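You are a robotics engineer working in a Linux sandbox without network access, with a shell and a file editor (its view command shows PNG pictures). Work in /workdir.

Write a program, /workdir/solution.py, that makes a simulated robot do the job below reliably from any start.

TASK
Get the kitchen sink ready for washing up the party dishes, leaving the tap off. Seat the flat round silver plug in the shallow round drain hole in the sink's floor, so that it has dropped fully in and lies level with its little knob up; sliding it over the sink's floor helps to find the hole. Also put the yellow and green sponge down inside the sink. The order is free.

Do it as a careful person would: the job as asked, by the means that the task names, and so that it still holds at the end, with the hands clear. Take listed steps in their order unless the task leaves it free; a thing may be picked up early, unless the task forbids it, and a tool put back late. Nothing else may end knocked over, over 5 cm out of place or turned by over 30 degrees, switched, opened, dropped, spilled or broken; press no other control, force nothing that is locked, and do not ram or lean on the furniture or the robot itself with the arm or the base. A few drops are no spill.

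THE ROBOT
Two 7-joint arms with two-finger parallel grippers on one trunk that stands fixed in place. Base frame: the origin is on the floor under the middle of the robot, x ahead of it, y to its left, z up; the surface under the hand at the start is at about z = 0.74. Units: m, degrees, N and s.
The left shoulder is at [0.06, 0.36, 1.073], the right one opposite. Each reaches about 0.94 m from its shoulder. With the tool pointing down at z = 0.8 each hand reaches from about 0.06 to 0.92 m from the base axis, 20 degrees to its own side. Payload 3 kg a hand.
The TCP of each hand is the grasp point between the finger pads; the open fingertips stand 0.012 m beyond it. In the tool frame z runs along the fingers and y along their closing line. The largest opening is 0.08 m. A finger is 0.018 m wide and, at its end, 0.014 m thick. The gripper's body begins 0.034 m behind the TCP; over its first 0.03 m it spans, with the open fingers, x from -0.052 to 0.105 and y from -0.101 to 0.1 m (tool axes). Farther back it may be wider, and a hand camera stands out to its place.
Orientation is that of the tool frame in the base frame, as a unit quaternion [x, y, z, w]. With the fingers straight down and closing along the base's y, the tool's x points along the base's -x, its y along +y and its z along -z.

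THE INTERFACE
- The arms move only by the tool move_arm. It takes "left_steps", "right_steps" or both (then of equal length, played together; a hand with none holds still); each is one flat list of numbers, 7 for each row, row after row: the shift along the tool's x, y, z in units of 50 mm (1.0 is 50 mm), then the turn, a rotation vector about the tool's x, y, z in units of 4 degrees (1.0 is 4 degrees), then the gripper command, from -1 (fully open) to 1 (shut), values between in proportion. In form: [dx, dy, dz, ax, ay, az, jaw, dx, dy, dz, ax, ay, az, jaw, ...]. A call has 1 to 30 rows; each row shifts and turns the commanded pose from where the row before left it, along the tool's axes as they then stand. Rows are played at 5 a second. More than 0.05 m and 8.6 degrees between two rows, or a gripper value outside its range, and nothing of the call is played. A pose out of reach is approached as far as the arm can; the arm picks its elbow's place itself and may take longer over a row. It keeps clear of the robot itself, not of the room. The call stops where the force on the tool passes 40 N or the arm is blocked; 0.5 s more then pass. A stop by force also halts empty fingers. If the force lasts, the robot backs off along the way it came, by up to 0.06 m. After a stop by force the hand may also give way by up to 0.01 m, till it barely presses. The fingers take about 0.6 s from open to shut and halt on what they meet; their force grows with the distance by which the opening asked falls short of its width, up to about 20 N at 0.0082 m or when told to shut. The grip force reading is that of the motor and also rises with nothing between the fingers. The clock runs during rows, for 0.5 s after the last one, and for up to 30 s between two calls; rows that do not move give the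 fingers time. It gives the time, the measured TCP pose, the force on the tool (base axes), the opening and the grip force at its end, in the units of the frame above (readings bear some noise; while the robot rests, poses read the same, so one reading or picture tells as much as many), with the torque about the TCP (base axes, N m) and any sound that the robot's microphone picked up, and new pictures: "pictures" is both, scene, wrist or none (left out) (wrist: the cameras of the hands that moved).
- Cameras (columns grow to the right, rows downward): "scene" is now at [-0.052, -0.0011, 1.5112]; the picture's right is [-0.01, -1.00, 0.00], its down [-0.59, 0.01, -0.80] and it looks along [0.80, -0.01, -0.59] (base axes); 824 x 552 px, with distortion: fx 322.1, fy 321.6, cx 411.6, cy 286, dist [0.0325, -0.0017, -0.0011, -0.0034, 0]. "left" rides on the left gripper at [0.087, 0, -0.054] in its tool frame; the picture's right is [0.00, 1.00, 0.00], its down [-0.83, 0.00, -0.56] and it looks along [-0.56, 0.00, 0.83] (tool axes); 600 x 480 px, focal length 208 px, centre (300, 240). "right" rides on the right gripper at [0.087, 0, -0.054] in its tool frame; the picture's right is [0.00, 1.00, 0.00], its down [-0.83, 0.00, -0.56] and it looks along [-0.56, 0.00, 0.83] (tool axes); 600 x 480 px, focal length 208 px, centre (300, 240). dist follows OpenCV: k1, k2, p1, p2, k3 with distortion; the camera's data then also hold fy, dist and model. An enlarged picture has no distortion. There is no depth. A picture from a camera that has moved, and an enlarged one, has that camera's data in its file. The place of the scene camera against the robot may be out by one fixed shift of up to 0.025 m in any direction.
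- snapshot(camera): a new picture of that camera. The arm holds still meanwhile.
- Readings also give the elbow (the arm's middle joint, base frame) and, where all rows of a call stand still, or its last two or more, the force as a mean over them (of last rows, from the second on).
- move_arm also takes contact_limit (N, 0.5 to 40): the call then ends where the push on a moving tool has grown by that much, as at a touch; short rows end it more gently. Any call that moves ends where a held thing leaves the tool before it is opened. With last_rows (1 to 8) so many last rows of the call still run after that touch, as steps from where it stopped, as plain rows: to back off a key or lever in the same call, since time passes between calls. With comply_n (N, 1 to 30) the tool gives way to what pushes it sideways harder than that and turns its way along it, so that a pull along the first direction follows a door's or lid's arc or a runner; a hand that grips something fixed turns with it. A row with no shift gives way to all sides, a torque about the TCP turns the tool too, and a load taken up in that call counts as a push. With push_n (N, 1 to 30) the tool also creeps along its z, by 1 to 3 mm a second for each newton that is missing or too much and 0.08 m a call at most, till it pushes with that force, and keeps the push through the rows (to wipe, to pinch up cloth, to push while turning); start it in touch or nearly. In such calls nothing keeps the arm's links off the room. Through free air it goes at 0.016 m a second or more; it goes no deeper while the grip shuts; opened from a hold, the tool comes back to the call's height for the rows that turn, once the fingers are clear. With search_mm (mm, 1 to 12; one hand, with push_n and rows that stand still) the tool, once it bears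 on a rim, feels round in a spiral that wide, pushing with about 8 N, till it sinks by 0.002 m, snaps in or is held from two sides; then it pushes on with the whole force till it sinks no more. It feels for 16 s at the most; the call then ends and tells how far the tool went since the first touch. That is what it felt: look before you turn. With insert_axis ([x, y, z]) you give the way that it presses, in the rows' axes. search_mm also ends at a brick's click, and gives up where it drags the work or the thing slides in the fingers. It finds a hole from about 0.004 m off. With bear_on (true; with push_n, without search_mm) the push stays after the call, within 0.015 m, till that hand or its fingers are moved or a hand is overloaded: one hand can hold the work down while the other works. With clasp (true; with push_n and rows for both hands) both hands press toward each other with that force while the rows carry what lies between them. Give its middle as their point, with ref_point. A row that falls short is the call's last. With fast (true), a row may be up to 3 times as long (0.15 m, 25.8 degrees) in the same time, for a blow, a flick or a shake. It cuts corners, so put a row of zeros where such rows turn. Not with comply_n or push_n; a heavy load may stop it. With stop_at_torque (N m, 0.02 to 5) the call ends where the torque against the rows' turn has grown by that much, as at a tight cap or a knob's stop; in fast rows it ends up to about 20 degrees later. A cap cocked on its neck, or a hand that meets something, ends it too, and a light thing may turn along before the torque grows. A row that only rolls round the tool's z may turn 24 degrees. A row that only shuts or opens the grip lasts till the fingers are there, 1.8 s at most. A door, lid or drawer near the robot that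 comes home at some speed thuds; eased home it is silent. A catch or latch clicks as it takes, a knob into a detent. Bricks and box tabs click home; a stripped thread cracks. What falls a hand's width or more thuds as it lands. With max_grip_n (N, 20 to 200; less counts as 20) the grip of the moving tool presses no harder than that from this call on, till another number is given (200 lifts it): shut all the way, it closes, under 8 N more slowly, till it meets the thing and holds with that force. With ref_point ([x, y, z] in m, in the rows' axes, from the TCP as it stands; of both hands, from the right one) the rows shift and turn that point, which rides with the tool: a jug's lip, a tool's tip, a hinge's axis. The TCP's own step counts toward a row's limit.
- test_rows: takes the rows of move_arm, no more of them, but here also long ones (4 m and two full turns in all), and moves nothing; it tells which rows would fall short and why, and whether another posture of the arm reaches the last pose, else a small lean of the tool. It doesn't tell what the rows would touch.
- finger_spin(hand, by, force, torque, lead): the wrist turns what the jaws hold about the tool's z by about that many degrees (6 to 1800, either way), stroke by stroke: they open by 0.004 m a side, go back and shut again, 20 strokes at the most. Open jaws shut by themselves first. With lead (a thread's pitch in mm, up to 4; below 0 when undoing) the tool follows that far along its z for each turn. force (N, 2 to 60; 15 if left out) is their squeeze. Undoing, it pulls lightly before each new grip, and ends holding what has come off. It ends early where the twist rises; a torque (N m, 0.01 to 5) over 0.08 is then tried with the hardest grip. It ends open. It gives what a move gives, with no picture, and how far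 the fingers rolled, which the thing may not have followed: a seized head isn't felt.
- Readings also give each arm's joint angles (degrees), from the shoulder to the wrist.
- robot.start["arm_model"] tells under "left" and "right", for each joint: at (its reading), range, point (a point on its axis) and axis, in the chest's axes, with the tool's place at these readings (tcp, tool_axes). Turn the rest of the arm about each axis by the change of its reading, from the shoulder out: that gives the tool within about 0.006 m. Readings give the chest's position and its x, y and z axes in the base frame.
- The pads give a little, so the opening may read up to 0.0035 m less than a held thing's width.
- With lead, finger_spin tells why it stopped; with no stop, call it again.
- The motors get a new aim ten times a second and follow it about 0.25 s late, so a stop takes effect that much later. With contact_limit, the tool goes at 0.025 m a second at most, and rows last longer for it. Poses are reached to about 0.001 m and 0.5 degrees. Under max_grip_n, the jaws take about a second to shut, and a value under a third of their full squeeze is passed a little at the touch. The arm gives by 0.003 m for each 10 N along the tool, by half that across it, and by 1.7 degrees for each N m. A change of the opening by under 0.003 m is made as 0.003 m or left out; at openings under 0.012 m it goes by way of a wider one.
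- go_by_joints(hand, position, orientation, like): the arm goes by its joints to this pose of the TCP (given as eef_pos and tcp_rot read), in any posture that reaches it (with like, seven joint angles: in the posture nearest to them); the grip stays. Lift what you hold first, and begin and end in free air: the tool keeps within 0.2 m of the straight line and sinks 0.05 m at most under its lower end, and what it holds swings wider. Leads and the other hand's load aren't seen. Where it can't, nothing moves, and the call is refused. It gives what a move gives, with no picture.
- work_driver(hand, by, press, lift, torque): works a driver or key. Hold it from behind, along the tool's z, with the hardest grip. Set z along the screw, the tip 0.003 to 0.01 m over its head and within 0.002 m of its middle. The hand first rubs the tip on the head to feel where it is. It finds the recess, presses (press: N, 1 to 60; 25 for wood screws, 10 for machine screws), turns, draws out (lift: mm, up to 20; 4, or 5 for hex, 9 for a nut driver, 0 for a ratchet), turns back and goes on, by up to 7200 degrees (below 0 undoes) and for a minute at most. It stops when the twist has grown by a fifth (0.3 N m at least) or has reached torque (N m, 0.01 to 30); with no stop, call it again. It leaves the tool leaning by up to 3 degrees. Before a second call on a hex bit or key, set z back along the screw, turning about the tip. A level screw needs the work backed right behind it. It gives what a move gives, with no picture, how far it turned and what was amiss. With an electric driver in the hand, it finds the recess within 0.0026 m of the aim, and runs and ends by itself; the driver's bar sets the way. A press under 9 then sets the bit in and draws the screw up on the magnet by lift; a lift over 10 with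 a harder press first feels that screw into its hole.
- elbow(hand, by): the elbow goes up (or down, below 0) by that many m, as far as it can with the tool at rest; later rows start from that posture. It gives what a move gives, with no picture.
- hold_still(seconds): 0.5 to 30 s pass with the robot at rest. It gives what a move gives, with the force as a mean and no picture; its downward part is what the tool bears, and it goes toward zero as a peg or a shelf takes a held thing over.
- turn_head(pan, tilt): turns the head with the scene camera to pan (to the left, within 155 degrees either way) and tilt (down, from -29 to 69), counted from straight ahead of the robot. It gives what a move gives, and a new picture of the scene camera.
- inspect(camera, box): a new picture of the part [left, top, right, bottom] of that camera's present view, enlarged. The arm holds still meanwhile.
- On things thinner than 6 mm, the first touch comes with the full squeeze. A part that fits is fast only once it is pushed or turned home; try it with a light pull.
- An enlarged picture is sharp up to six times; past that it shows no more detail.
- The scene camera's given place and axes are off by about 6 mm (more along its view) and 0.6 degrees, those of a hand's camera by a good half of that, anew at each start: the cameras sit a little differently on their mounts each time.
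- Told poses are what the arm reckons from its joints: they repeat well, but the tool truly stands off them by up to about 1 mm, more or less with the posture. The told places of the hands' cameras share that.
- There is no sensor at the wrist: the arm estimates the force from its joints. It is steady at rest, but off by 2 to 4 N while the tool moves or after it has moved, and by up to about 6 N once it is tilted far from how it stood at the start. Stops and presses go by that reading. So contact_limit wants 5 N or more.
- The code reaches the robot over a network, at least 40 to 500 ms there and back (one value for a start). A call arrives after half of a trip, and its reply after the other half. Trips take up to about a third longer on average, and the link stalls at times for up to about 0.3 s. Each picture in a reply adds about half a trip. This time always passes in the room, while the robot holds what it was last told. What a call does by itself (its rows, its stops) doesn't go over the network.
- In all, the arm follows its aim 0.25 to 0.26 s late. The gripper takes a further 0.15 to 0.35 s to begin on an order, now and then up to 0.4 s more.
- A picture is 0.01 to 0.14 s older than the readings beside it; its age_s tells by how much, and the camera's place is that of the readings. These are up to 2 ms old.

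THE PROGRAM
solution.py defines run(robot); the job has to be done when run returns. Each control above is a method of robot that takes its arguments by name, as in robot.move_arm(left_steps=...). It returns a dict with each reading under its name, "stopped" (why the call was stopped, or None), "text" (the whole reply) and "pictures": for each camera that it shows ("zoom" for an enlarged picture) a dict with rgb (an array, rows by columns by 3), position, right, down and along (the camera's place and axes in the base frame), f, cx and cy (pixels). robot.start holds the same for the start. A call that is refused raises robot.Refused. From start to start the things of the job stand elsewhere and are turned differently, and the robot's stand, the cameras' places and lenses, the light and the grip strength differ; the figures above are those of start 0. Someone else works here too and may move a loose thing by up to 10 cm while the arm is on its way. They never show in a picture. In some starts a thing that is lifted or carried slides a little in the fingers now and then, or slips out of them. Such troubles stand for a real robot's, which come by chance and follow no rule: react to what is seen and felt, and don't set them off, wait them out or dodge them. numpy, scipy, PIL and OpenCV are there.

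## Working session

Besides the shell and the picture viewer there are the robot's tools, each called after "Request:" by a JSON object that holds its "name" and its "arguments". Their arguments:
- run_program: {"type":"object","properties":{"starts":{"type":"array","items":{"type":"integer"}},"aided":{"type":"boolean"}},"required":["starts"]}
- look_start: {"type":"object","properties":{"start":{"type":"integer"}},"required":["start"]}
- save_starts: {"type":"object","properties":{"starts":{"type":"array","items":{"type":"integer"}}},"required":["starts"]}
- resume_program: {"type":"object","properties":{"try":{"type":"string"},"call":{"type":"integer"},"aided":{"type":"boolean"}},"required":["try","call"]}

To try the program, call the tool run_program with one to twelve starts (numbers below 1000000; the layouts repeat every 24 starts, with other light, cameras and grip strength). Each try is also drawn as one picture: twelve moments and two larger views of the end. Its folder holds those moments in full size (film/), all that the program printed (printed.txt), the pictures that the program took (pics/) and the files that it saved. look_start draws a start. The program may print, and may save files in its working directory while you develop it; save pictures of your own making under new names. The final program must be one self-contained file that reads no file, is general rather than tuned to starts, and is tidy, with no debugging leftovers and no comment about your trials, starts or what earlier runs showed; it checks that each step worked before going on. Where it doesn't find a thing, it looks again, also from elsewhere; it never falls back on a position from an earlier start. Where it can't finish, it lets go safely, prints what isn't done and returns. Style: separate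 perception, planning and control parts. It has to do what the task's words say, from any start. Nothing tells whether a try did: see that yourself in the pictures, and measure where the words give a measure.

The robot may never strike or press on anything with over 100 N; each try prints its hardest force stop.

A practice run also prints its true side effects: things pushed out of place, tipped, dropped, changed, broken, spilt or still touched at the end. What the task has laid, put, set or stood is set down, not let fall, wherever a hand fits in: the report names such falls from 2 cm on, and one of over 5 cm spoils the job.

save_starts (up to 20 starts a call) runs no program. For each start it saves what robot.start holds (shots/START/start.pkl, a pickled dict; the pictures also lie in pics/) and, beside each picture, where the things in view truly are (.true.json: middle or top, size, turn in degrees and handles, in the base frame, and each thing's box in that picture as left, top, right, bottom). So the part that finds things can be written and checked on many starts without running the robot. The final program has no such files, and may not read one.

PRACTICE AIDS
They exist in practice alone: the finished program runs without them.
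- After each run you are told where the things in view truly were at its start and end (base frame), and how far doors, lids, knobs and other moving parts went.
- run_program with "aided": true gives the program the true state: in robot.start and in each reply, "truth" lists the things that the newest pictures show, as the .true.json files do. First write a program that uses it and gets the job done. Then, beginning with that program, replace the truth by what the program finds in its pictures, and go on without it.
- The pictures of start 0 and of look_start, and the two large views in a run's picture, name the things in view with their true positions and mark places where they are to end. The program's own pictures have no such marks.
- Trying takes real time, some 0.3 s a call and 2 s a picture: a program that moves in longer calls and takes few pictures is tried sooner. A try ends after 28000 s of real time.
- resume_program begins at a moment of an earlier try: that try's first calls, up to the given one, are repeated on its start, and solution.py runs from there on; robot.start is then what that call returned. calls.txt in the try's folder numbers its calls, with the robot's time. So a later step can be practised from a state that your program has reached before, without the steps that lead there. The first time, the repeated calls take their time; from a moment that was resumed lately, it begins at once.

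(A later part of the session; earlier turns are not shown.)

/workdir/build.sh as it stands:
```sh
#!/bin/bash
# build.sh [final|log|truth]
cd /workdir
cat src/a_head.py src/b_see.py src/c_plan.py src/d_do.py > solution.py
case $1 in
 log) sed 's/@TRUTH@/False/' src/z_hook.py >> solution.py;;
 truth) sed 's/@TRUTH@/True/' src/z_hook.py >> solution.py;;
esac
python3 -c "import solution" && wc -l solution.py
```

Request:
{"name": "run_program", "arguments": {"starts": [400,401,402,403,404,405,406,407,408,409,410,411]}}

```text
start 400: the program ran to its end; ended at 148 s after 67 calls; force stops 0; side effects: none; picture: runs/032_start400/film.png
truly, at the start (base frame, m): plug middle [0.762, -0.011, 0.923], turned -14.0 degrees; kitchen sink plug hole top [0.823, -0.39, 0.74], turned -90.0 degrees; sponge middle [0.558, -0.04, 0.926]; sink bowl inside top [0.793, -0.39, 0.74], turned -90.0 degrees; induction plate heat dial middle [0.577, 0.36, 0.947], turned to 210.0 degrees (shut 210.0, open 0.0); saucepan middle [0.701, 0.398, 1.024], turned -150.0 degrees; saucepan lid middle [0.773, 0.44, 1.09], turned -150.0 degrees; induction plate middle [0.753, 0.44, 0.942], turned -90.0 degrees; top left drawer middle [0.725, 0.303, 0.778], slid to 0.0 (shut 0.0, open 0.475)
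truly, at the end (base frame, m): plug middle [0.824, -0.391, 0.753], turned -9.0 degrees; kitchen sink plug hole top [0.823, -0.39, 0.74], turned -90.0 degrees; sponge middle [0.794, -0.518, 0.756]; sink bowl inside top [0.793, -0.39, 0.74], turned -90.0 degrees; induction plate heat dial middle [0.577, 0.36, 0.947], turned to 210.0 degrees (shut 210.0, open 0.0)
truly, parts that move: induction plate heat dial turns from 210 (shut) to 0 (open) degrees: 210 at the start, 210 to 210 on the way, 210 at the end; top left drawer slides from 0 (shut) to 475 (open) mm: 0 at the start, 0 to 0 on the way, 0 at the end; tap lever turns from 0 (shut) to 40 (open) degrees: 0 at the start, 0 to 0 on the way, 0 at the end; tap spout turns from 0 (shut) to 60 (open) degrees: 60 at the start, 60 to 60 on the way, 60 at the end; second left drawer slides from 0 (shut) to 475 (open) mm: 0 at the start, 0 to 0 on the way, 0 at the end; right sink cupboard door turns from 0 (shut) to 94 (open) degrees: 0 at the start, 0 to 0 on the way, 0 at the end
The plug is seated in the drain and the sponge lies in the sink.

start 401: the program ran to its end; ended at 190 s after 92 calls; force stops 0; side effects: none; picture: runs/032_start401/film.png
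truly, at the start (base frame, m): plug middle [0.758, 0.111, 0.923], turned 57.0 degrees; kitchen sink plug hole top [0.823, -0.34, 0.74], turned -90.0 degrees; sponge middle [0.61, 0.13, 0.926]; sink bowl inside top [0.793, -0.34, 0.74], turned -90.0 degrees; induction plate heat dial middle [0.577, 0.41, 0.947], turned to 210.0 degrees (shut 210.0, open 0.0); saucepan middle [0.701, 0.448, 1.024], turned -150.0 degrees; saucepan lid middle [0.773, 0.49, 1.09], turned -150.0 degrees
truly, at the end (base frame, m): plug middle [0.823, -0.34, 0.753], turned 58.0 degrees; kitchen sink plug hole top [0.823, -0.34, 0.74], turned -90.0 degrees; sponge middle [0.797, -0.477, 0.756]; sink bowl inside top [0.793, -0.34, 0.74], turned -90.0 degrees; induction plate heat dial middle [0.577, 0.41, 0.947], turned to 210.0 degrees (shut 210.0, open 0.0)
truly, parts that move: induction plate heat dial turns from 210 (shut) to 0 (open) degrees: 210 at the start, 210 to 210 on the way, 210 at the end; tap lever turns from 0 (shut) to 40 (open) degrees: 0 at the start, 0 to 0 on the way, 0 at the end; tap spout turns from 0 (shut) to 60 (open) degrees: 60 at the start, 60 to 60 on the way, 60 at the end; top left drawer slides from 0 (shut) to 475 (open) mm: 0 at the start, 0 to 0 on the way, 0 at the end; second left drawer slides from 0 (shut) to 475 (open) mm: 0 at the start, 0 to 0 on the way, 0 at the end; right sink cupboard door turns from 0 (shut) to 94 (open) degrees: 0 at the start, 0 to 0 on the way, 0 at the end
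The plug is seated in the drain and the sponge lies in the sink.

start 402: the program ran to its end; ended at 978 s after 375 calls; force stops 0; side effects: none; picture: runs/032_start402/film.png
truly, at the start (base frame, m): plug middle [0.931, -0.047, 0.923], turned 98.0 degrees; kitchen sink plug hole top [0.823, -0.39, 0.74], turned -90.0 degrees; sponge middle [0.778, 0.208, 0.926]; sink bowl inside top [0.793, -0.39, 0.74], turned -90.0 degrees; induction plate heat dial middle [0.577, 0.36, 0.947], turned to 210.0 degrees (shut 210.0, open 0.0)
truly, at the end (base frame, m): plug middle [0.931, -0.047, 0.923], turned 98.0 degrees; kitchen sink plug hole top [0.823, -0.39, 0.74], turned -90.0 degrees; sponge middle [0.796, -0.525, 0.756]; sink bowl inside top [0.793, -0.39, 0.74], turned -90.0 degrees; induction plate heat dial middle [0.577, 0.36, 0.947], turned to 210.0 degrees (shut 210.0, open 0.0)
truly, parts that move: induction plate heat dial turns from 210 (shut) to 0 (open) degrees: 210 at the start, 210 to 210 on the way, 210 at the end; tap lever turns from 0 (shut) to 40 (open) degrees: 0 at the start, 0 to 0 on the way, 0 at the end; tap spout turns from 0 (shut) to 60 (open) degrees: 60 at the start, 60 to 60 on the way, 60 at the end; top left drawer slides from 0 (shut) to 475 (open) mm: 0 at the start, 0 to 0 on the way, 0 at the end; second left drawer slides from 0 (shut) to 475 (open) mm: 0 at the start, 0 to 0 on the way, 0 at the end; right sink cupboard door turns from 0 (shut) to 94 (open) degrees: 0 at the start, 0 to 0 on the way, 0 at the end
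Trying the plug again: the arm fell short.
Trying the plug again: the fingers do not hold it.
Trying the plug again: the arm fell short.
Trying the plug again: the arm fell short.
Trying the plug again: the arm fell short.
Trying the plug again: the arm fell short.
Trying the plug again: the arm fell short.
Trying the plug again: the arm fell short.
Trying the plug again: the arm fell short.
Trying the plug again: the arm fell short.
Trying the plug again: the arm fell short.
Trying the plug again: the arm fell short.
Trying the plug again: the arm fell short.
Trying the plug again: the arm fell short.
Trying the plug again: the arm fell short.
Trying the plug again: the arm fell short.
Trying the plug again: the arm fell short.
Trying the plug again: the fingers do not hold it.
Trying the plug again: the arm fell short.
Trying the plug again: the arm fell short.
Trying the plug again: the arm fell short.
Trying the plug again: the arm fell short.
Trying the plug again: the arm fell short.
Trying the plug again: the arm fell short.
Not done: the plug is not seated in the drain.

start 403: the program ran to its end; ended at 170 s after 68 calls; force stops 0; side effects: none; picture: runs/032_start403/film.png
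truly, at the start (base frame, m): plug middle [0.657, 0.135, 0.923], turned -141.0 degrees; kitchen sink plug hole top [0.823, -0.39, 0.74], turned -90.0 degrees; sponge middle [0.681, -0.059, 0.926]; sink bowl inside top [0.793, -0.39, 0.74], turned -90.0 degrees; induction plate heat dial middle [0.577, 0.36, 0.947], turned to 210.0 degrees (shut 210.0, open 0.0); saucepan middle [0.701, 0.398, 1.024], turned -150.0 degrees; saucepan lid middle [0.773, 0.44, 1.09], turned -150.0 degrees; dish cloth middle [0.958, 0.11, 0.913], its own corners [[0.882, 0.187, 0.911], [0.881, 0.18, 0.913], [0.885, 0.181, 0.914], [0.889, 0.184, 0.916]], 27% lying open; induction plate middle [0.753, 0.44, 0.942], turned -90.0 degrees; top left drawer middle [0.725, 0.303, 0.778], slid to 0.0 (shut 0.0, open 0.475)
truly, at the end (base frame, m): plug middle [0.824, -0.39, 0.753], turned -137.0 degrees; kitchen sink plug hole top [0.823, -0.39, 0.74], turned -90.0 degrees; sponge middle [0.792, -0.522, 0.756]; sink bowl inside top [0.793, -0.39, 0.74], turned -90.0 degrees; induction plate heat dial middle [0.577, 0.36, 0.947], turned to 210.0 degrees (shut 210.0, open 0.0)
truly, parts that move: induction plate heat dial turns from 210 (shut) to 0 (open) degrees: 210 at the start, 210 to 210 on the way, 210 at the end; top left drawer slides from 0 (shut) to 475 (open) mm: 0 at the start, 0 to 0 on the way, 0 at the end; tap lever turns from 0 (shut) to 40 (open) degrees: 0 at the start, 0 to 0 on the way, 0 at the end; tap spout turns from 0 (shut) to 60 (open) degrees: 60 at the start, 60 to 60 on the way, 60 at the end; second left drawer slides from 0 (shut) to 475 (open) mm: 0 at the start, 0 to 0 on the way, 0 at the end; right sink cupboard door turns from 0 (shut) to 94 (open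) degrees: 0 at the start, 0 to 0 on the way, 0 at the end
The plug is seated in the drain and the sponge lies in the sink.

start 404: the program ran to its end; ended at 178 s after 84 calls; force stops 0; side effects: none; picture: runs/032_start404/film.png
truly, at the start (base frame, m): plug middle [0.612, -0.006, 0.923], turned 57.0 degrees; kitchen sink plug hole top [0.823, -0.39, 0.74], turned -90.0 degrees; sponge middle [0.709, 0.13, 0.926]; sink bowl inside top [0.793, -0.39, 0.74], turned -90.0 degrees; induction plate heat dial middle [0.577, 0.36, 0.947], turned to 210.0 degrees (shut 210.0, open 0.0); saucepan lid middle [0.773, 0.44, 1.09], turned -150.0 degrees; saucepan middle [0.701, 0.398, 1.024], turned -150.0 degrees; induction plate middle [0.753, 0.44, 0.942], turned -90.0 degrees; dish cloth middle [0.958, 0.11, 0.913], its own corners [[0.882, 0.187, 0.911], [0.881, 0.18, 0.913], [0.885, 0.181, 0.914], [0.889, 0.184, 0.916]], 27% lying open; tap spout middle [0.989, -0.457, 1.182], turned to 60.0 degrees (shut 0.0, open 60.0); top left drawer middle [0.725, 0.303, 0.778], slid to 0.0 (shut 0.0, open 0.475)
truly, at the end (base frame, m): plug middle [0.823, -0.39, 0.753], turned 54.0 degrees; kitchen sink plug hole top [0.823, -0.39, 0.74], turned -90.0 degrees; sponge middle [0.796, -0.526, 0.756]; sink bowl inside top [0.793, -0.39, 0.74], turned -90.0 degrees; induction plate heat dial middle [0.577, 0.36, 0.947], turned to 210.0 degrees (shut 210.0, open 0.0)
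truly, parts that move: induction plate heat dial turns from 210 (shut) to 0 (open) degrees: 210 at the start, 210 to 210 on the way, 210 at the end; tap spout turns from 0 (shut) to 60 (open) degrees: 60 at the start, 60 to 60 on the way, 60 at the end; top left drawer slides from 0 (shut) to 475 (open) mm: 0 at the start, 0 to 0 on the way, 0 at the end; tap lever turns from 0 (shut) to 40 (open) degrees: 0 at the start, 0 to 0 on the way, 0 at the end; second left drawer slides from 0 (shut) to 475 (open) mm: 0 at the start, 0 to 0 on the way, 0 at the end; right sink cupboard door turns from 0 (shut) to 94 (open) degrees: 0 at the start, 0 to 0 on the way, 0 at the end
The plug is seated in the drain and the sponge lies in the sink.

start 405: the program ran to its end; ended at 202 s after 95 calls; force stops 0; side effects: none; picture: runs/032_start405/film.png
truly, at the start (base frame, m): plug middle [0.622, 0.021, 0.923], turned 173.0 degrees; kitchen sink plug hole top [0.823, -0.39, 0.74], turned -90.0 degrees; sponge middle [0.83, 0.201, 0.926]; sink bowl inside top [0.793, -0.39, 0.74], turned -90.0 degrees; induction plate heat dial middle [0.577, 0.36, 0.947], turned to 210.0 degrees (shut 210.0, open 0.0); saucepan lid middle [0.773, 0.44, 1.09], turned -150.0 degrees; saucepan middle [0.701, 0.398, 1.024], turned -150.0 degrees; induction plate middle [0.753, 0.44, 0.942], turned -90.0 degrees
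truly, at the end (base frame, m): plug middle [0.823, -0.39, 0.753], turned -179.0 degrees; kitchen sink plug hole top [0.823, -0.39, 0.74], turned -90.0 degrees; sponge middle [0.798, -0.526, 0.756]; sink bowl inside top [0.793, -0.39, 0.74], turned -90.0 degrees; induction plate heat dial middle [0.577, 0.36, 0.947], turned to 210.0 degrees (shut 210.0, open 0.0)
truly, parts that move: induction plate heat dial turns from 210 (shut) to 0 (open) degrees: 210 at the start, 210 to 210 on the way, 210 at the end; tap lever turns from 0 (shut) to 40 (open) degrees: 0 at the start, 0 to 0 on the way, 0 at the end; tap spout turns from 0 (shut) to 60 (open) degrees: 60 at the start, 60 to 60 on the way, 60 at the end; top left drawer slides from 0 (shut) to 475 (open) mm: 0 at the start, 0 to 0 on the way, 0 at the end; second left drawer slides from 0 (shut) to 475 (open) mm: 0 at the start, 0 to 0 on the way, 0 at the end; right sink cupboard door turns from 0 (shut) to 94 (open) degrees: 0 at the start, 0 to 0 on the way, 0 at the end
Trying the plug again: it is no longer where it was seen.
The plug is seated in the drain and the sponge lies in the sink.

start 406: the program ran to its end; ended at 375 s after 188 calls; force stops 0; side effects: none; picture: runs/032_start406/film.png
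truly, at the start (base frame, m): plug middle [0.645, -0.021, 0.923], turned 89.0 degrees; kitchen sink plug hole top [0.823, -0.34, 0.74], turned -90.0 degrees; sponge middle [0.689, 0.239, 0.926]; sink bowl inside top [0.793, -0.34, 0.74], turned -90.0 degrees; induction plate heat dial middle [0.577, 0.41, 0.947], turned to 210.0 degrees (shut 210.0, open 0.0)
truly, at the end (base frame, m): plug middle [0.821, -0.342, 0.753], turned -133.0 degrees; kitchen sink plug hole top [0.823, -0.34, 0.74], turned -90.0 degrees; sponge middle [0.793, -0.471, 0.756]; sink bowl inside top [0.793, -0.34, 0.74], turned -90.0 degrees; induction plate heat dial middle [0.577, 0.41, 0.947], turned to 210.0 degrees (shut 210.0, open 0.0)
truly, parts that move: induction plate heat dial turns from 210 (shut) to 0 (open) degrees: 210 at the start, 210 to 210 on the way, 210 at the end; tap lever turns from 0 (shut) to 40 (open) degrees: 0 at the start, 0 to 0 on the way, 0 at the end; tap spout turns from 0 (shut) to 60 (open) degrees: 60 at the start, 60 to 60 on the way, 60 at the end; top left drawer slides from 0 (shut) to 475 (open) mm: 0 at the start, 0 to 0 on the way, 0 at the end; left sink cupboard door turns from 0 (shut) to 94 (open) degrees: 0 at the start, 0 to 0 on the way, 0 at the end; second left drawer slides from 0 (shut) to 475 (open) mm: 0 at the start, 0 to 0 on the way, 0 at the end; right sink cupboard door turns from 0 (shut) to 94 (open) degrees: 0 at the start, 0 to 0 on the way, 0 at the end
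Trying the plug again: it slipped out of the fingers.
Trying the plug again: it slipped out of the fingers.
Trying the plug again: it slipped out of the fingers.
The plug is seated in the drain and the sponge lies in the sink.

start 407: the program ran to its end; ended at 352 s after 178 calls; force stops 0; side effects: none; picture: runs/032_start407/film.png
truly, at the start (base frame, m): plug middle [0.824, -0.034, 0.923], turned -115.0 degrees; kitchen sink plug hole top [0.823, -0.34, 0.74], turned -90.0 degrees; sponge middle [0.523, 0.042, 0.926]; sink bowl inside top [0.793, -0.34, 0.74], turned -90.0 degrees; induction plate heat dial middle [0.577, 0.41, 0.947], turned to 210.0 degrees (shut 210.0, open 0.0)
truly, at the end (base frame, m): plug middle [0.825, -0.339, 0.753], turned -118.0 degrees; kitchen sink plug hole top [0.823, -0.34, 0.74], turned -90.0 degrees; sponge middle [0.798, -0.473, 0.756]; sink bowl inside top [0.793, -0.34, 0.74], turned -90.0 degrees; induction plate heat dial middle [0.577, 0.41, 0.947], turned to 210.0 degrees (shut 210.0, open 0.0)
truly, parts that move: induction plate heat dial turns from 210 (shut) to 0 (open) degrees: 210 at the start, 210 to 210 on the way, 210 at the end; tap lever turns from 0 (shut) to 40 (open) degrees: 0 at the start, 0 to 0 on the way, 0 at the end; tap spout turns from 0 (shut) to 60 (open) degrees: 60 at the start, 60 to 60 on the way, 60 at the end; top left drawer slides from 0 (shut) to 475 (open) mm: 0 at the start, 0 to 0 on the way, 0 at the end; second left drawer slides from 0 (shut) to 475 (open) mm: 0 at the start, 0 to 0 on the way, 0 at the end; right sink cupboard door turns from 0 (shut) to 94 (open) degrees: 0 at the start, 0 to 0 on the way, 0 at the end; left sink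 cupboard door turns from 0 (shut) to 94 (open) degrees: 0 at the start, 0 to 0 on the way, 0 at the end
Trying the plug again: it slipped out of the fingers.
Trying the plug again: it is no longer where it was seen.
Trying the plug again: it slipped out of the fingers.
Trying the plug again: it slipped out of the fingers.
Trying the plug again: it slipped out of the fingers.
The plug is seated in the drain and the sponge lies in the sink.

start 408: the program ran to its end; ended at 177 s after 92 calls; force stops 0; side effects: none; picture: runs/032_start408/film.png
truly, at the start (base frame, m): plug middle [0.815, 0.141, 0.923], turned 96.0 degrees; kitchen sink plug hole top [0.823, -0.29, 0.74], turned -90.0 degrees; sponge middle [0.682, 0.1, 0.926]; sink bowl inside top [0.793, -0.29, 0.74], turned -90.0 degrees; induction plate heat dial middle [0.577, 0.46, 0.947], turned to 210.0 degrees (shut 210.0, open 0.0); saucepan lid middle [0.773, 0.54, 1.09], turned -150.0 degrees; saucepan middle [0.701, 0.498, 1.024], turned -150.0 degrees
truly, at the end (base frame, m): plug middle [0.823, -0.292, 0.753], turned 92.0 degrees; kitchen sink plug hole top [0.823, -0.29, 0.74], turned -90.0 degrees; sponge middle [0.797, -0.424, 0.756]; sink bowl inside top [0.793, -0.29, 0.74], turned -90.0 degrees; induction plate heat dial middle [0.577, 0.46, 0.947], turned to 210.0 degrees (shut 210.0, open 0.0)
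truly, parts that move: induction plate heat dial turns from 210 (shut) to 0 (open) degrees: 210 at the start, 210 to 210 on the way, 210 at the end; tap lever turns from 0 (shut) to 40 (open) degrees: 0 at the start, 0 to 0 on the way, 0 at the end; tap spout turns from 0 (shut) to 60 (open) degrees: 60 at the start, 60 to 60 on the way, 60 at the end; top left drawer slides from 0 (shut) to 475 (open) mm: 0 at the start, 0 to 0 on the way, 0 at the end; second left drawer slides from 0 (shut) to 475 (open) mm: 0 at the start, 0 to 0 on the way, 0 at the end; right sink cupboard door turns from 0 (shut) to 94 (open) degrees: 0 at the start, 0 to 0 on the way, 0 at the end
The plug is seated in the drain and the sponge lies in the sink.

start 409: the program ran to its end; ended at 152 s after 68 calls; force stops 0; side effects: none; picture: runs/032_start409/film.png
truly, at the start (base frame, m): plug middle [0.597, 0.01, 0.923], turned -18.0 degrees; kitchen sink plug hole top [0.823, -0.39, 0.74], turned -90.0 degrees; sponge middle [0.693, 0.14, 0.926]; sink bowl inside top [0.793, -0.39, 0.74], turned -90.0 degrees; induction plate heat dial middle [0.577, 0.36, 0.947], turned to 210.0 degrees (shut 210.0, open 0.0); saucepan lid middle [0.773, 0.44, 1.09], turned -150.0 degrees; saucepan middle [0.701, 0.398, 1.024], turned -150.0 degrees; induction plate middle [0.753, 0.44, 0.942], turned -90.0 degrees
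truly, at the end (base frame, m): plug middle [0.824, -0.39, 0.753], turned -22.0 degrees; kitchen sink plug hole top [0.823, -0.39, 0.74], turned -90.0 degrees; sponge middle [0.796, -0.523, 0.756]; sink bowl inside top [0.793, -0.39, 0.74], turned -90.0 degrees; induction plate heat dial middle [0.577, 0.36, 0.947], turned to 210.0 degrees (shut 210.0, open 0.0)
truly, parts that move: induction plate heat dial turns from 210 (shut) to 0 (open) degrees: 210 at the start, 210 to 210 on the way, 210 at the end; tap lever turns from 0 (shut) to 40 (open) degrees: 0 at the start, 0 to 0 on the way, 0 at the end; tap spout turns from 0 (shut) to 60 (open) degrees: 60 at the start, 60 to 60 on the way, 60 at the end; top left drawer slides from 0 (shut) to 475 (open) mm: 0 at the start, 0 to 0 on the way, 0 at the end; second left drawer slides from 0 (shut) to 475 (open) mm: 0 at the start, 0 to 0 on the way, 0 at the end; right sink cupboard door turns from 0 (shut) to 94 (open) degrees: 0 at the start, 0 to 0 on the way, 0 at the end
The plug is seated in the drain and the sponge lies in the sink.

start 410: the program ran to its end; ended at 192 s after 91 calls; force stops 0; side effects: none; picture: runs/032_start410/film.png
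truly, at the start (base frame, m): plug middle [0.522, -0.03, 0.923], turned -133.0 degrees; kitchen sink plug hole top [0.823, -0.34, 0.74], turned -90.0 degrees; sponge middle [0.581, 0.155, 0.926]; sink bowl inside top [0.793, -0.34, 0.74], turned -90.0 degrees; induction plate heat dial middle [0.577, 0.41, 0.947], turned to 210.0 degrees (shut 210.0, open 0.0); saucepan lid middle [0.773, 0.49, 1.09], turned -150.0 degrees
truly, at the end (base frame, m): plug middle [0.824, -0.342, 0.753], turned -146.0 degrees; kitchen sink plug hole top [0.823, -0.34, 0.74], turned -90.0 degrees; sponge middle [0.792, -0.472, 0.756]; sink bowl inside top [0.793, -0.34, 0.74], turned -90.0 degrees; induction plate heat dial middle [0.577, 0.41, 0.947], turned to 210.0 degrees (shut 210.0, open 0.0)
truly, parts that move: induction plate heat dial turns from 210 (shut) to 0 (open) degrees: 210 at the start, 210 to 210 on the way, 210 at the end; tap lever turns from 0 (shut) to 40 (open) degrees: 0 at the start, 0 to 0 on the way, 0 at the end; tap spout turns from 0 (shut) to 60 (open) degrees: 60 at the start, 60 to 60 on the way, 60 at the end; top left drawer slides from 0 (shut) to 475 (open) mm: 0 at the start, 0 to 0 on the way, 0 at the end; second left drawer slides from 0 (shut) to 475 (open) mm: 0 at the start, 0 to 0 on the way, 0 at the end; right sink cupboard door turns from 0 (shut) to 94 (open) degrees: 0 at the start, 0 to 0 on the way, 0 at the end
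Trying the plug again: it is no longer between the fingers.
Trying the plug again: it slipped out of the fingers.
The plug is seated in the drain and the sponge lies in the sink.

start 411: the program ran to its end; ended at 127 s after 64 calls; force stops 0; side effects: none; picture: runs/032_start411/film.png
truly, at the start (base frame, m): plug middle [0.63, -0.008, 0.923], turned 180.0 degrees; kitchen sink plug hole top [0.823, -0.39, 0.74], turned -90.0 degrees; sponge middle [0.77, -0.077, 0.928]; sink bowl inside top [0.793, -0.39, 0.74], turned -90.0 degrees; induction plate heat dial middle [0.577, 0.36, 0.947], turned to 210.0 degrees (shut 210.0, open 0.0); saucepan lid middle [0.773, 0.44, 1.09], turned -150.0 degrees
truly, at the end (base frame, m): plug middle [0.826, -0.388, 0.753], turned 176.0 degrees; kitchen sink plug hole top [0.823, -0.39, 0.74], turned -90.0 degrees; sponge middle [0.794, -0.529, 0.756]; sink bowl inside top [0.793, -0.39, 0.74], turned -90.0 degrees; induction plate heat dial middle [0.577, 0.36, 0.947], turned to 210.0 degrees (shut 210.0, open 0.0)
truly, parts that move: induction plate heat dial turns from 210 (shut) to 0 (open) degrees: 210 at the start, 210 to 210 on the way, 210 at the end; tap lever turns from 0 (shut) to 40 (open) degrees: 0 at the start, 0 to 0 on the way, 0 at the end; tap spout turns from 0 (shut) to 60 (open) degrees: 60 at the start, 60 to 60 on the way, 60 at the end; top left drawer slides from 0 (shut) to 475 (open) mm: 0 at the start, 0 to 0 on the way, 0 at the end; second left drawer slides from 0 (shut) to 475 (open) mm: 0 at the start, 0 to 0 on the way, 0 at the end; right sink cupboard door turns from 0 (shut) to 94 (open) degrees: 0 at the start, 0 to 0 on the way, 0 at the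 end
The plug is seated in the drain and the sponge lies in the sink.
```

```bash
cd /workdir && sed -n 1,60p runs/032_start402/calls.txt | cut -c1-220; ./build.sh log
```

```text
1 3.5 s move_arm
2 5.9 s move_arm
3 6.2 s snapshot
4 12.9 s move_arm
5 13.2 s snapshot
6 13.7 s inspect
7 14.4 s inspect
8 23.1 s move_arm
9 24.3 s move_arm
10 24.6 s snapshot
11 25.1 s inspect
12 32.1 s move_arm
13 33.5 s move_arm
14 33.8 s snapshot
15 34.4 s inspect
16 35.3 s test_rows
17 42.3 s move_arm
18 43.3 s move_arm
19 52.9 s move_arm
20 53.2 s snapshot
21 54.8 s move_arm
22 55.8 s move_arm
23 57.8 s move_arm
24 64.7 s move_arm
25 66.7 s move_arm
26 67.0 s snapshot
27 67.6 s inspect
28 68.4 s test_rows
29 75.2 s move_arm
30 76.2 s move_arm
31 85.9 s move_arm
32 86.2 s snapshot
33 87.8 s move_arm
34 88.8 s move_arm
35 90.2 s move_arm
36 90.5 s snapshot
37 92.3 s move_arm
38 94.2 s move_arm
39 95.4 s move_arm
40 96.8 s move_arm
41 98.4 s move_arm
42 100.4 s move_arm
43 107.3 s move_arm
44 109.7 s move_arm
45 110.9 s move_arm
46 111.3 s snapshot
47 111.9 s inspect
48 112.8 s test_rows
49 119.6 s move_arm
50 120.7 s move_arm
51 130.3 s move_arm
52 130.6 s snapshot
53 132.1 s move_arm
54 133.1 s move_arm
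55 135.1 s move_arm
56 141.9 s move_arm
57 144.2 s move_arm
58 144.5 s snapshot
59 145.2 s inspect
60 146.0 s test_rows
1373 solution.py
```

View /workdir/runs/032_start402/film.png

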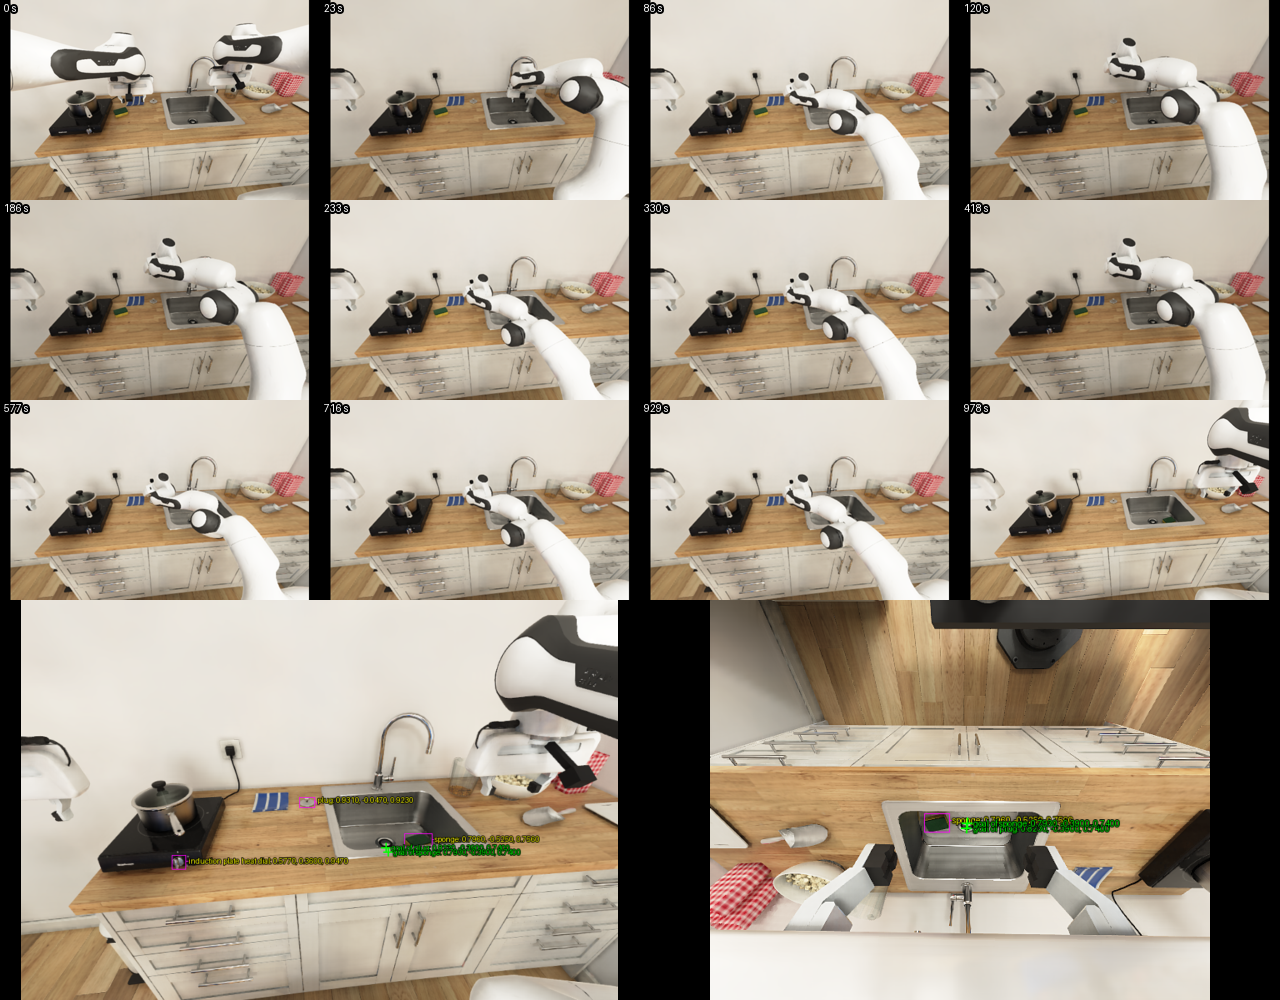

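```bash
cd /workdir && ./build.sh log && echo "ATTEMPTS = 4; ROUNDS = 1" >> solution.py
```

```text
1373 solution.py
```

Request:
{"name": "run_program", "arguments": {"starts": [402], "aided": true}}

```text
start 402: the program ran to its end; ended at 282 s after 112 calls; force stops 0; side effects: none; picture: runs/033_start402/film.png
truly, at the start (base frame, m): plug middle [0.931, -0.047, 0.923], turned 98.0 degrees; kitchen sink plug hole top [0.823, -0.39, 0.74], turned -90.0 degrees; sponge middle [0.778, 0.208, 0.926]; sink bowl inside top [0.793, -0.39, 0.74], turned -90.0 degrees; induction plate heat dial middle [0.577, 0.36, 0.947], turned to 210.0 degrees (shut 210.0, open 0.0)
truly, at the end (base frame, m): plug middle [0.931, -0.047, 0.923], turned 98.0 degrees; kitchen sink plug hole top [0.823, -0.39, 0.74], turned -90.0 degrees; sponge middle [0.795, -0.525, 0.756]; sink bowl inside top [0.793, -0.39, 0.74], turned -90.0 degrees; induction plate heat dial middle [0.577, 0.36, 0.947], turned to 210.0 degrees (shut 210.0, open 0.0)
truly, parts that move: induction plate heat dial turns from 210 (shut) to 0 (open) degrees: 210 at the start, 210 to 210 on the way, 210 at the end; tap lever turns from 0 (shut) to 40 (open) degrees: 0 at the start, 0 to 0 on the way, 0 at the end; tap spout turns from 0 (shut) to 60 (open) degrees: 60 at the start, 60 to 60 on the way, 60 at the end; top left drawer slides from 0 (shut) to 475 (open) mm: 0 at the start, 0 to 0 on the way, 0 at the end; second left drawer slides from 0 (shut) to 475 (open) mm: 0 at the start, 0 to 0 on the way, 0 at the end; right sink cupboard door turns from 0 (shut) to 94 (open) degrees: 0 at the start, 0 to 0 on the way, 0 at the end
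Trying the plug again: the arm fell short.
Trying the plug again: the arm fell short.
Trying the plug again: the arm fell short.
Trying the plug again: the arm fell short.
Not done: the plug is not seated in the drain.
```

```bash
cd /workdir && cut -c1-250 runs/033_start402/trace.txt | sed -n 1,75p; grep -A12 -m1 MOVE runs/031_start258/trace.txt | cut -c1-250
```

```text
  #1 t3.5 l rows 14  -> [0.3593, 0.4202, 1.2692] w 0.0799 F [-0.6, -1.6, 0.1] E [-0.1, 0.41, 1.35] 
  #2 t5.9 r rows 8  -> [0.3594, -0.4202, 1.2701] w 0.0799 F [1.0, -1.5, -0.8] E [-0.1, -0.35, 1.36] 
    see #3 plug top r0.750 [ 0.966 -0.041] err [35.0, 6.0] true [0.931, -0.047, 0.923] tilt 0 top None
    see #3 sponge top r0.750 [0.7948 0.218 ] err [16.8, 10.0] yaw 0 h 0.032 true [0.778, 0.208, 0.926] tilt None top 0.942
  #4 t13.2 r rows 17  -> [0.777, -0.3992, 1.0004] w 0.0799 F [-0.4, -0.9, -0.9] E [0.31, -0.37, 1.29] 
    see drain [ 0.8174 -0.3876] err [-5.6  2.4]
    see #7 plug zoom bowl None true [0.931, -0.047, 0.923] tilt 0 top None
    see #7 sponge bowl r0.260 None true [0.778, 0.208, 0.926] tilt None top 0.942
  #8 t23.5 r rows 30  -> [0.7575, -0.3888, 1.0004] w 0.0799 F [0.3, -0.4, 0.3] E [0.29, -0.42, 1.3] 
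  #9 t24.7 r rows 2  -> [0.7578, -0.3896, 1.0004] w 0.0799 F [1.4, -0.9, 0.5] E [0.29, -0.42, 1.3] 
    see drain [ 0.8264 -0.3936] err [ 3.4 -3.6]
  #12 t32.5 r rows 30  -> [0.7043, -0.1105, 1.2004] w 0.0799 F [0.3, -2.6, 0.6] E [0.27, -0.3, 1.31] 
  #13 t33.9 r rows 3  -> [0.6997, -0.0857, 1.1995] w 0.0799 F [0.1, -2.4, -0.1] E [0.28, -0.28, 1.31] 
    see #15 plug zoom top (array([ 0.9239, -0.0496]), False, np.float64(0.0)) err [-7.1, -2.6] true [0.931, -0.047, 0.923] tilt 0 top None
    see #15 sponge top r0.350 [0.7749 0.2017] err [-3.1, -6.3] yaw -2 h 0.032 true [0.778, 0.208, 0.926] tilt None top 0.942
MOVE plug right carry [ 0.924 -0.05   0.932] y200 p-40 -> [ 0.746 -0.061  0.932] y200 p-40 gaps 0.023 0.023
  #17 t42.5 r rows 30  -> [0.8634, -0.0727, 1.2002] w 0.0799 F [1.3, -1.6, 0.8] E [0.33, -0.32, 1.25] 
  #18 t43.6 r rows 1  -> [0.8635, -0.0724, 1.2002] w 0.0799 F [1.2, -1.8, 0.7] E [0.33, -0.32, 1.26] 
  #19 t53.2 r rows 23 12 -> [0.9195, -0.0523, 0.9918] w 0.0799 F [1.3, -0.8, 1.0] E [0.37, -0.28, 1.12] 
    see #20 plug top r0.040 [ 0.9322 -0.0439] err [1.2, 3.1] true [0.931, -0.047, 0.923] tilt 0 top None
  #21 t55.0 r rows 4  -> [0.9247, -0.0493, 0.9811] w 0.0799 F [0.3, -0.8, 1.6] E [0.37, -0.25, 1.07] 
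  #SHORT ['right hand out of reach, approached as far as the arm can: row 2 (row 2: the arm is stretched; short by 0.008 m and 0.0 degrees)'] [11.9, 77.7, 31.8, 24.5, -36.2, 41.7, -172.4]
  #22 t56.0 r rows 3  -> [0.9245, -0.0482, 0.981] w 0.0799 F [0.5, -0.9, 0.8] E [0.37, -0.25, 1.07] 
  #SHORT ['right hand out of reach, approached as far as the arm can: row 1 (row 1: the arm is stretched; short by 0.007 m and 0.0 degrees)'] [11.9, 77.3, 31.1, 25.2, -35.9, 41.1, -172.0]
  #23 t58.0 r rows 6  -> [0.9203, -0.0501, 1.0206] w 0.0799 F [0.9, 0.4, 0.5] E [0.37, -0.27, 1.12] 
Trying the plug again: the arm fell short.
  #24 t64.9 r rows 30  -> [0.686, -0.1073, 1.1987] w 0.0799 F [0.2, -1.6, -0.1] E [0.28, -0.28, 1.3] 
  #25 t66.9 r rows 6  -> [0.6998, -0.0935, 1.1995] w 0.0799 F [-0.8, -1.7, 0.0] E [0.27, -0.28, 1.31] 
    see #27 plug zoom top (array([ 0.9242, -0.0497]), False, np.float64(0.0)) err [-6.8, -2.7] true [0.931, -0.047, 0.923] tilt 0 top None
    see #27 sponge top r0.350 [0.7752 0.2006] err [-2.8, -7.4] yaw -3 h 0.032 true [0.778, 0.208, 0.926] tilt None top 0.942
MOVE plug right carry [ 0.924 -0.05   0.932] y200 p-40 -> [ 0.745 -0.06   0.932] y200 p-40 gaps 0.023 0.023
  #29 t75.6 r rows 30  -> [0.8641, -0.0725, 1.1998] w 0.0799 F [1.2, -1.5, 0.4] E [0.32, -0.31, 1.26] 
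  #30 t76.7 r rows 1  -> [0.8639, -0.0725, 1.1997] w 0.0799 F [1.0, -1.5, 0.4] E [0.32, -0.31, 1.26] 
  #31 t86.3 r rows 23 12 -> [0.9194, -0.0514, 0.9913] w 0.0799 F [0.9, -0.9, -0.1] E [0.37, -0.27, 1.12] 
    see #32 plug top r0.040 [ 0.9322 -0.0442] err [1.2, 2.8] true [0.931, -0.047, 0.923] tilt 0 top None
  #33 t88.0 r rows 4  -> [0.9248, -0.0483, 0.9791] w 0.0799 F [1.6, -1.8, 1.3] E [0.37, -0.25, 1.07] 
  #SHORT ['right hand out of reach, approached as far as the arm can: row 2 (row 2: the arm is stretched; short by 0.005 m and 0.0 degrees)'] [13.5, 76.7, 24.3, 25.1, -27.4, 40.4, -174.6]
  #34 t89.1 r rows 3  -> [0.925, -0.0482, 0.9761] w 0.0799 F [0.1, -2.2, 1.2] E [0.37, -0.25, 1.07] 
  #SHORT ['right hand out of reach, approached as far as the arm can: row 1 (row 1: the arm is stretched; short by 0.006 m and 0.0 degrees)'] [13.5, 77.2, 24.4, 24.7, -27.6, 40.3, -174.6]
  #35 t91.2 r rows 6  -> [0.9207, -0.05, 1.0175] w 0.0799 F [2.3, -0.1, -0.5] E [0.37, -0.26, 1.13] 
Trying the plug again: the arm fell short.
  #36 t98.0 r rows 30  -> [0.6842, -0.1061, 1.2003] w 0.0799 F [2.3, -1.2, -0.5] E [0.27, -0.27, 1.3] 
  #37 t100.0 r rows 6  -> [0.6988, -0.0927, 1.2014] w 0.0799 F [1.0, -2.8, -0.8] E [0.26, -0.27, 1.31] 
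  #38 t101.2 r rows 2  -> [0.7003, -0.0927, 1.1992] w 0.0799 F [1.8, -1.9, -0.9] E [0.27, -0.27, 1.31] 
    see #40 plug zoom top (array([ 0.9238, -0.0499]), False, np.float64(0.0)) err [-7.2, -2.9] true [0.931, -0.047, 0.923] tilt 0 top None
    see #40 sponge top r0.350 [0.7752 0.2014] err [-2.8, -6.6] yaw -1 h 0.032 true [0.778, 0.208, 0.926] tilt None top 0.942
MOVE plug right carry [ 0.924 -0.05   0.932] y200 p-40 -> [ 0.745 -0.06   0.932] y200 p-40 gaps 0.023 0.023
  #42 t110.0 r rows 30  -> [0.8634, -0.0719, 1.2002] w 0.0799 F [0.6, -0.6, 0.6] E [0.32, -0.3, 1.26] 
  #43 t111.0 r rows 1  -> [0.8633, -0.072, 1.2004] w 0.0799 F [0.8, -0.6, 0.8] E [0.32, -0.3, 1.26] 
  #44 t120.6 r rows 23 12 -> [0.9196, -0.0518, 0.9918] w 0.0799 F [0.5, 0.5, 2.0] E [0.37, -0.27, 1.13] 
    see #45 plug top r0.040 [ 0.9321 -0.0441] err [1.1, 2.9] true [0.931, -0.047, 0.923] tilt 0 top None
  #46 t122.4 r rows 4  -> [0.9253, -0.0484, 0.9799] w 0.0799 F [0.3, -0.4, 2.0] E [0.37, -0.25, 1.08] 
  #SHORT ['right hand out of reach, approached as far as the arm can: row 2 (row 2: the arm is stretched; short by 0.005 m and 0.0 degrees)'] [14.5, 75.6, 19.3, 26.5, -22.6, 39.3, -174.6]
  #47 t123.4 r rows 3  -> [0.925, -0.0483, 0.9772] w 0.0799 F [1.4, -0.3, 2.6] E [0.37, -0.25, 1.08] 
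  #SHORT ['right hand out of reach, approached as far as the arm can: row 1 (row 1: the arm is stretched; short by 0.006 m and 0.0 degrees)'] [14.5, 75.7, 19.0, 26.5, -22.5, 39.3, -174.5]
  #48 t125.4 r rows 6  -> [0.9206, -0.05, 1.0179] w 0.0799 F [0.0, 0.0, 0.5] E [0.37, -0.26, 1.13] 
Trying the plug again: the arm fell short.
  #49 t132.3 r rows 30  -> [0.6853, -0.1065, 1.2001] w 0.0799 F [0.3, -2.1, -2.2] E [0.27, -0.27, 1.3] 
  #50 t134.3 r rows 6  -> [0.6999, -0.0934, 1.2] w 0.0799 F [0.0, -1.0, 0.1] E [0.27, -0.27, 1.31] 
    see #52 plug zoom top (array([ 0.9236, -0.0499]), False, np.float64(0.0)) err [-7.4, -2.9] true [0.931, -0.047, 0.923] tilt 0 top None
    see #52 sponge top r0.350 [0.7749 0.2009] err [-3.1, -7.1] yaw -3 h 0.032 true [0.778, 0.208, 0.926] tilt None top 0.942
MOVE plug right carry [ 0.924 -0.05   0.932] y200 p-40 -> [ 0.745 -0.06   0.932] y200 p-40 gaps 0.023 0.023
  #54 t143.8 r rows 30  -> [0.8618, -0.0712, 1.2007] w 0.0799 F [0.9, -1.8, 1.6] E [0.32, -0.3, 1.27] 
  #55 t145.5 r rows 1  -> [0.8626, -0.0722, 1.2005] w 0.0799 F [1.1, -1.1, 1.5] E [0.32, -0.3, 1.26] 
  #56 t155.2 r rows 23 12 -> [0.9188, -0.0513, 0.9933] w 0.0799 F [-0.2, 0.2, 1.7] E [0.37, -0.27, 1.13] 
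    see #57 plug top r0.040 [ 0.9319 -0.0442] err [0.9, 2.8] true [0.931, -0.047, 0.923] tilt 0 top None
  #58 t157.0 r rows 4  -> [0.9254, -0.0481, 0.9811] w 0.0799 F [1.0, -0.1, 0.6] E [0.37, -0.25, 1.07] 
  #SHORT ['right hand out of reach, approached as far as the arm can: row 2 (row 2: the arm is stretched; short by 0.005 m and 0.0 degrees)'] [15.0, 76.2, 18.5, 25.0, -21.1, 39.9, -175.6]
  #59 t158.0 r rows 3  -> [0.9252, -0.0481, 0.9782] w 0.0799 F [1.4, 0.7, 2.2] E [0.37, -0.25, 1.07] 
  #SHORT ['right hand out of reach, approached as far as the arm can: row 1 (row 1: the arm is stretched; short by 0.006 m and 0.0 degrees)'] [15.0, 76.6, 18.5, 24.8, -21.2, 39.8, -175.5]
  #60 t160.1 r rows 6  -> [0.9203, -0.0498, 1.0192] w 0.0799 F [1.1, -0.7, -0.8] E [0.37, -0.26, 1.13] 
Trying the plug again: the arm fell short.
  #61 t166.9 r rows 30  -> [0.4444, -0.361, 1.2582] w 0.0799 F [0.1, -1.6, -1.1] E [-0.01, -0.37, 1.39] 
  #62 t168.9 r rows 6  -> [0.3601, -0.4197, 1.2702] w 0.0799 F [1.2, -0.9, -1.2] E [-0.1, -0.36, 1.36] 
  #64 t173.2 l rows 11  -> [0.6965, 0.2179, 1.1994] w 0.0799 F [-0.2, -1.5, 0.6] E [0.23, 0.32, 1.35] 
MOVE plug right carry [ 0.933 -0.046  0.932] y200 p-50 -> [ 0.749 -0.065  0.932] y200 p-50 gaps 0.011 0.011
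  #17 t42.2 r rows 30  -> [0.886, -0.0616, 1.1997] w 0.0800 F [1.7, -1.1, 0.5] E [0.34, -0.32, 1.24] 
  #18 t43.2 r rows 1  -> [0.8857, -0.0627, 1.2003] w 0.0800 F [1.5, -0.8, 0.8] E [0.34, -0.32, 1.24] 
  #19 t52.8 r rows 23 12 -> [0.9322, -0.0456, 0.9919] w 0.0800 F [-0.9, -1.9, 1.8] E [0.38, -0.28, 1.1] 
    see #20 plug top r0.040 [ 0.9327 -0.0466] err [1.7, 0.4] true [0.931, -0.047, 0.923] tilt 0 top None
  #21 t54.9 r rows 4  -> [0.9319, -0.0468, 0.9671] w 0.0800 F [1.5, -1.0, 1.0] E [0.38, -0.28, 1.09] 
  #22 t57.0 r rows 4 12 -> [0.9322, -0.0472, 0.9392] w 0.0800 F [1.4, -1.2, 1.7] E [0.38, -0.27, 1.07] 
    see #23 plug top r0.007 [ 0.9326 -0.0466] err [1.6, 0.4] true [0.931, -0.047, 0.923] tilt 0 top None
    in place plug True err [1.7, 0.4] true [0.931, -0.047, 0.923] tilt 0 top None
  #24 t59.1 r rows 1  -> [0.9322, -0.0471, 0.9392] w 0.0402 F [1.4, -1.2, 1.7] E [0.38, -0.27, 1.07] 
  #25 t61.0 r rows 7 6 -> [0.9317, -0.0463, 0.9317] w 0.0402 F [1.0, -1.9, 2.2] E [0.37, -0.27, 1.06] stopped in row 5 (right hand): the force on the tool changed by as much as was asked; the 
  #26 t62.6 r rows 4 6 -> [0.9335, -0.0466, 0.9318] w 0.0402 F [0.8, -0.9, 2.1] E [0.37, -0.27, 1.06] stopped in row 4 (right hand): the force on the tool changed by as much as was asked; the 
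  #27 t63.9 r rows 2  -> [0.9334, -0.0468, 0.9326] w 0.0402 F [0.3, -1.4, 1.0] E [0.37, -0.27, 1.06] 
```

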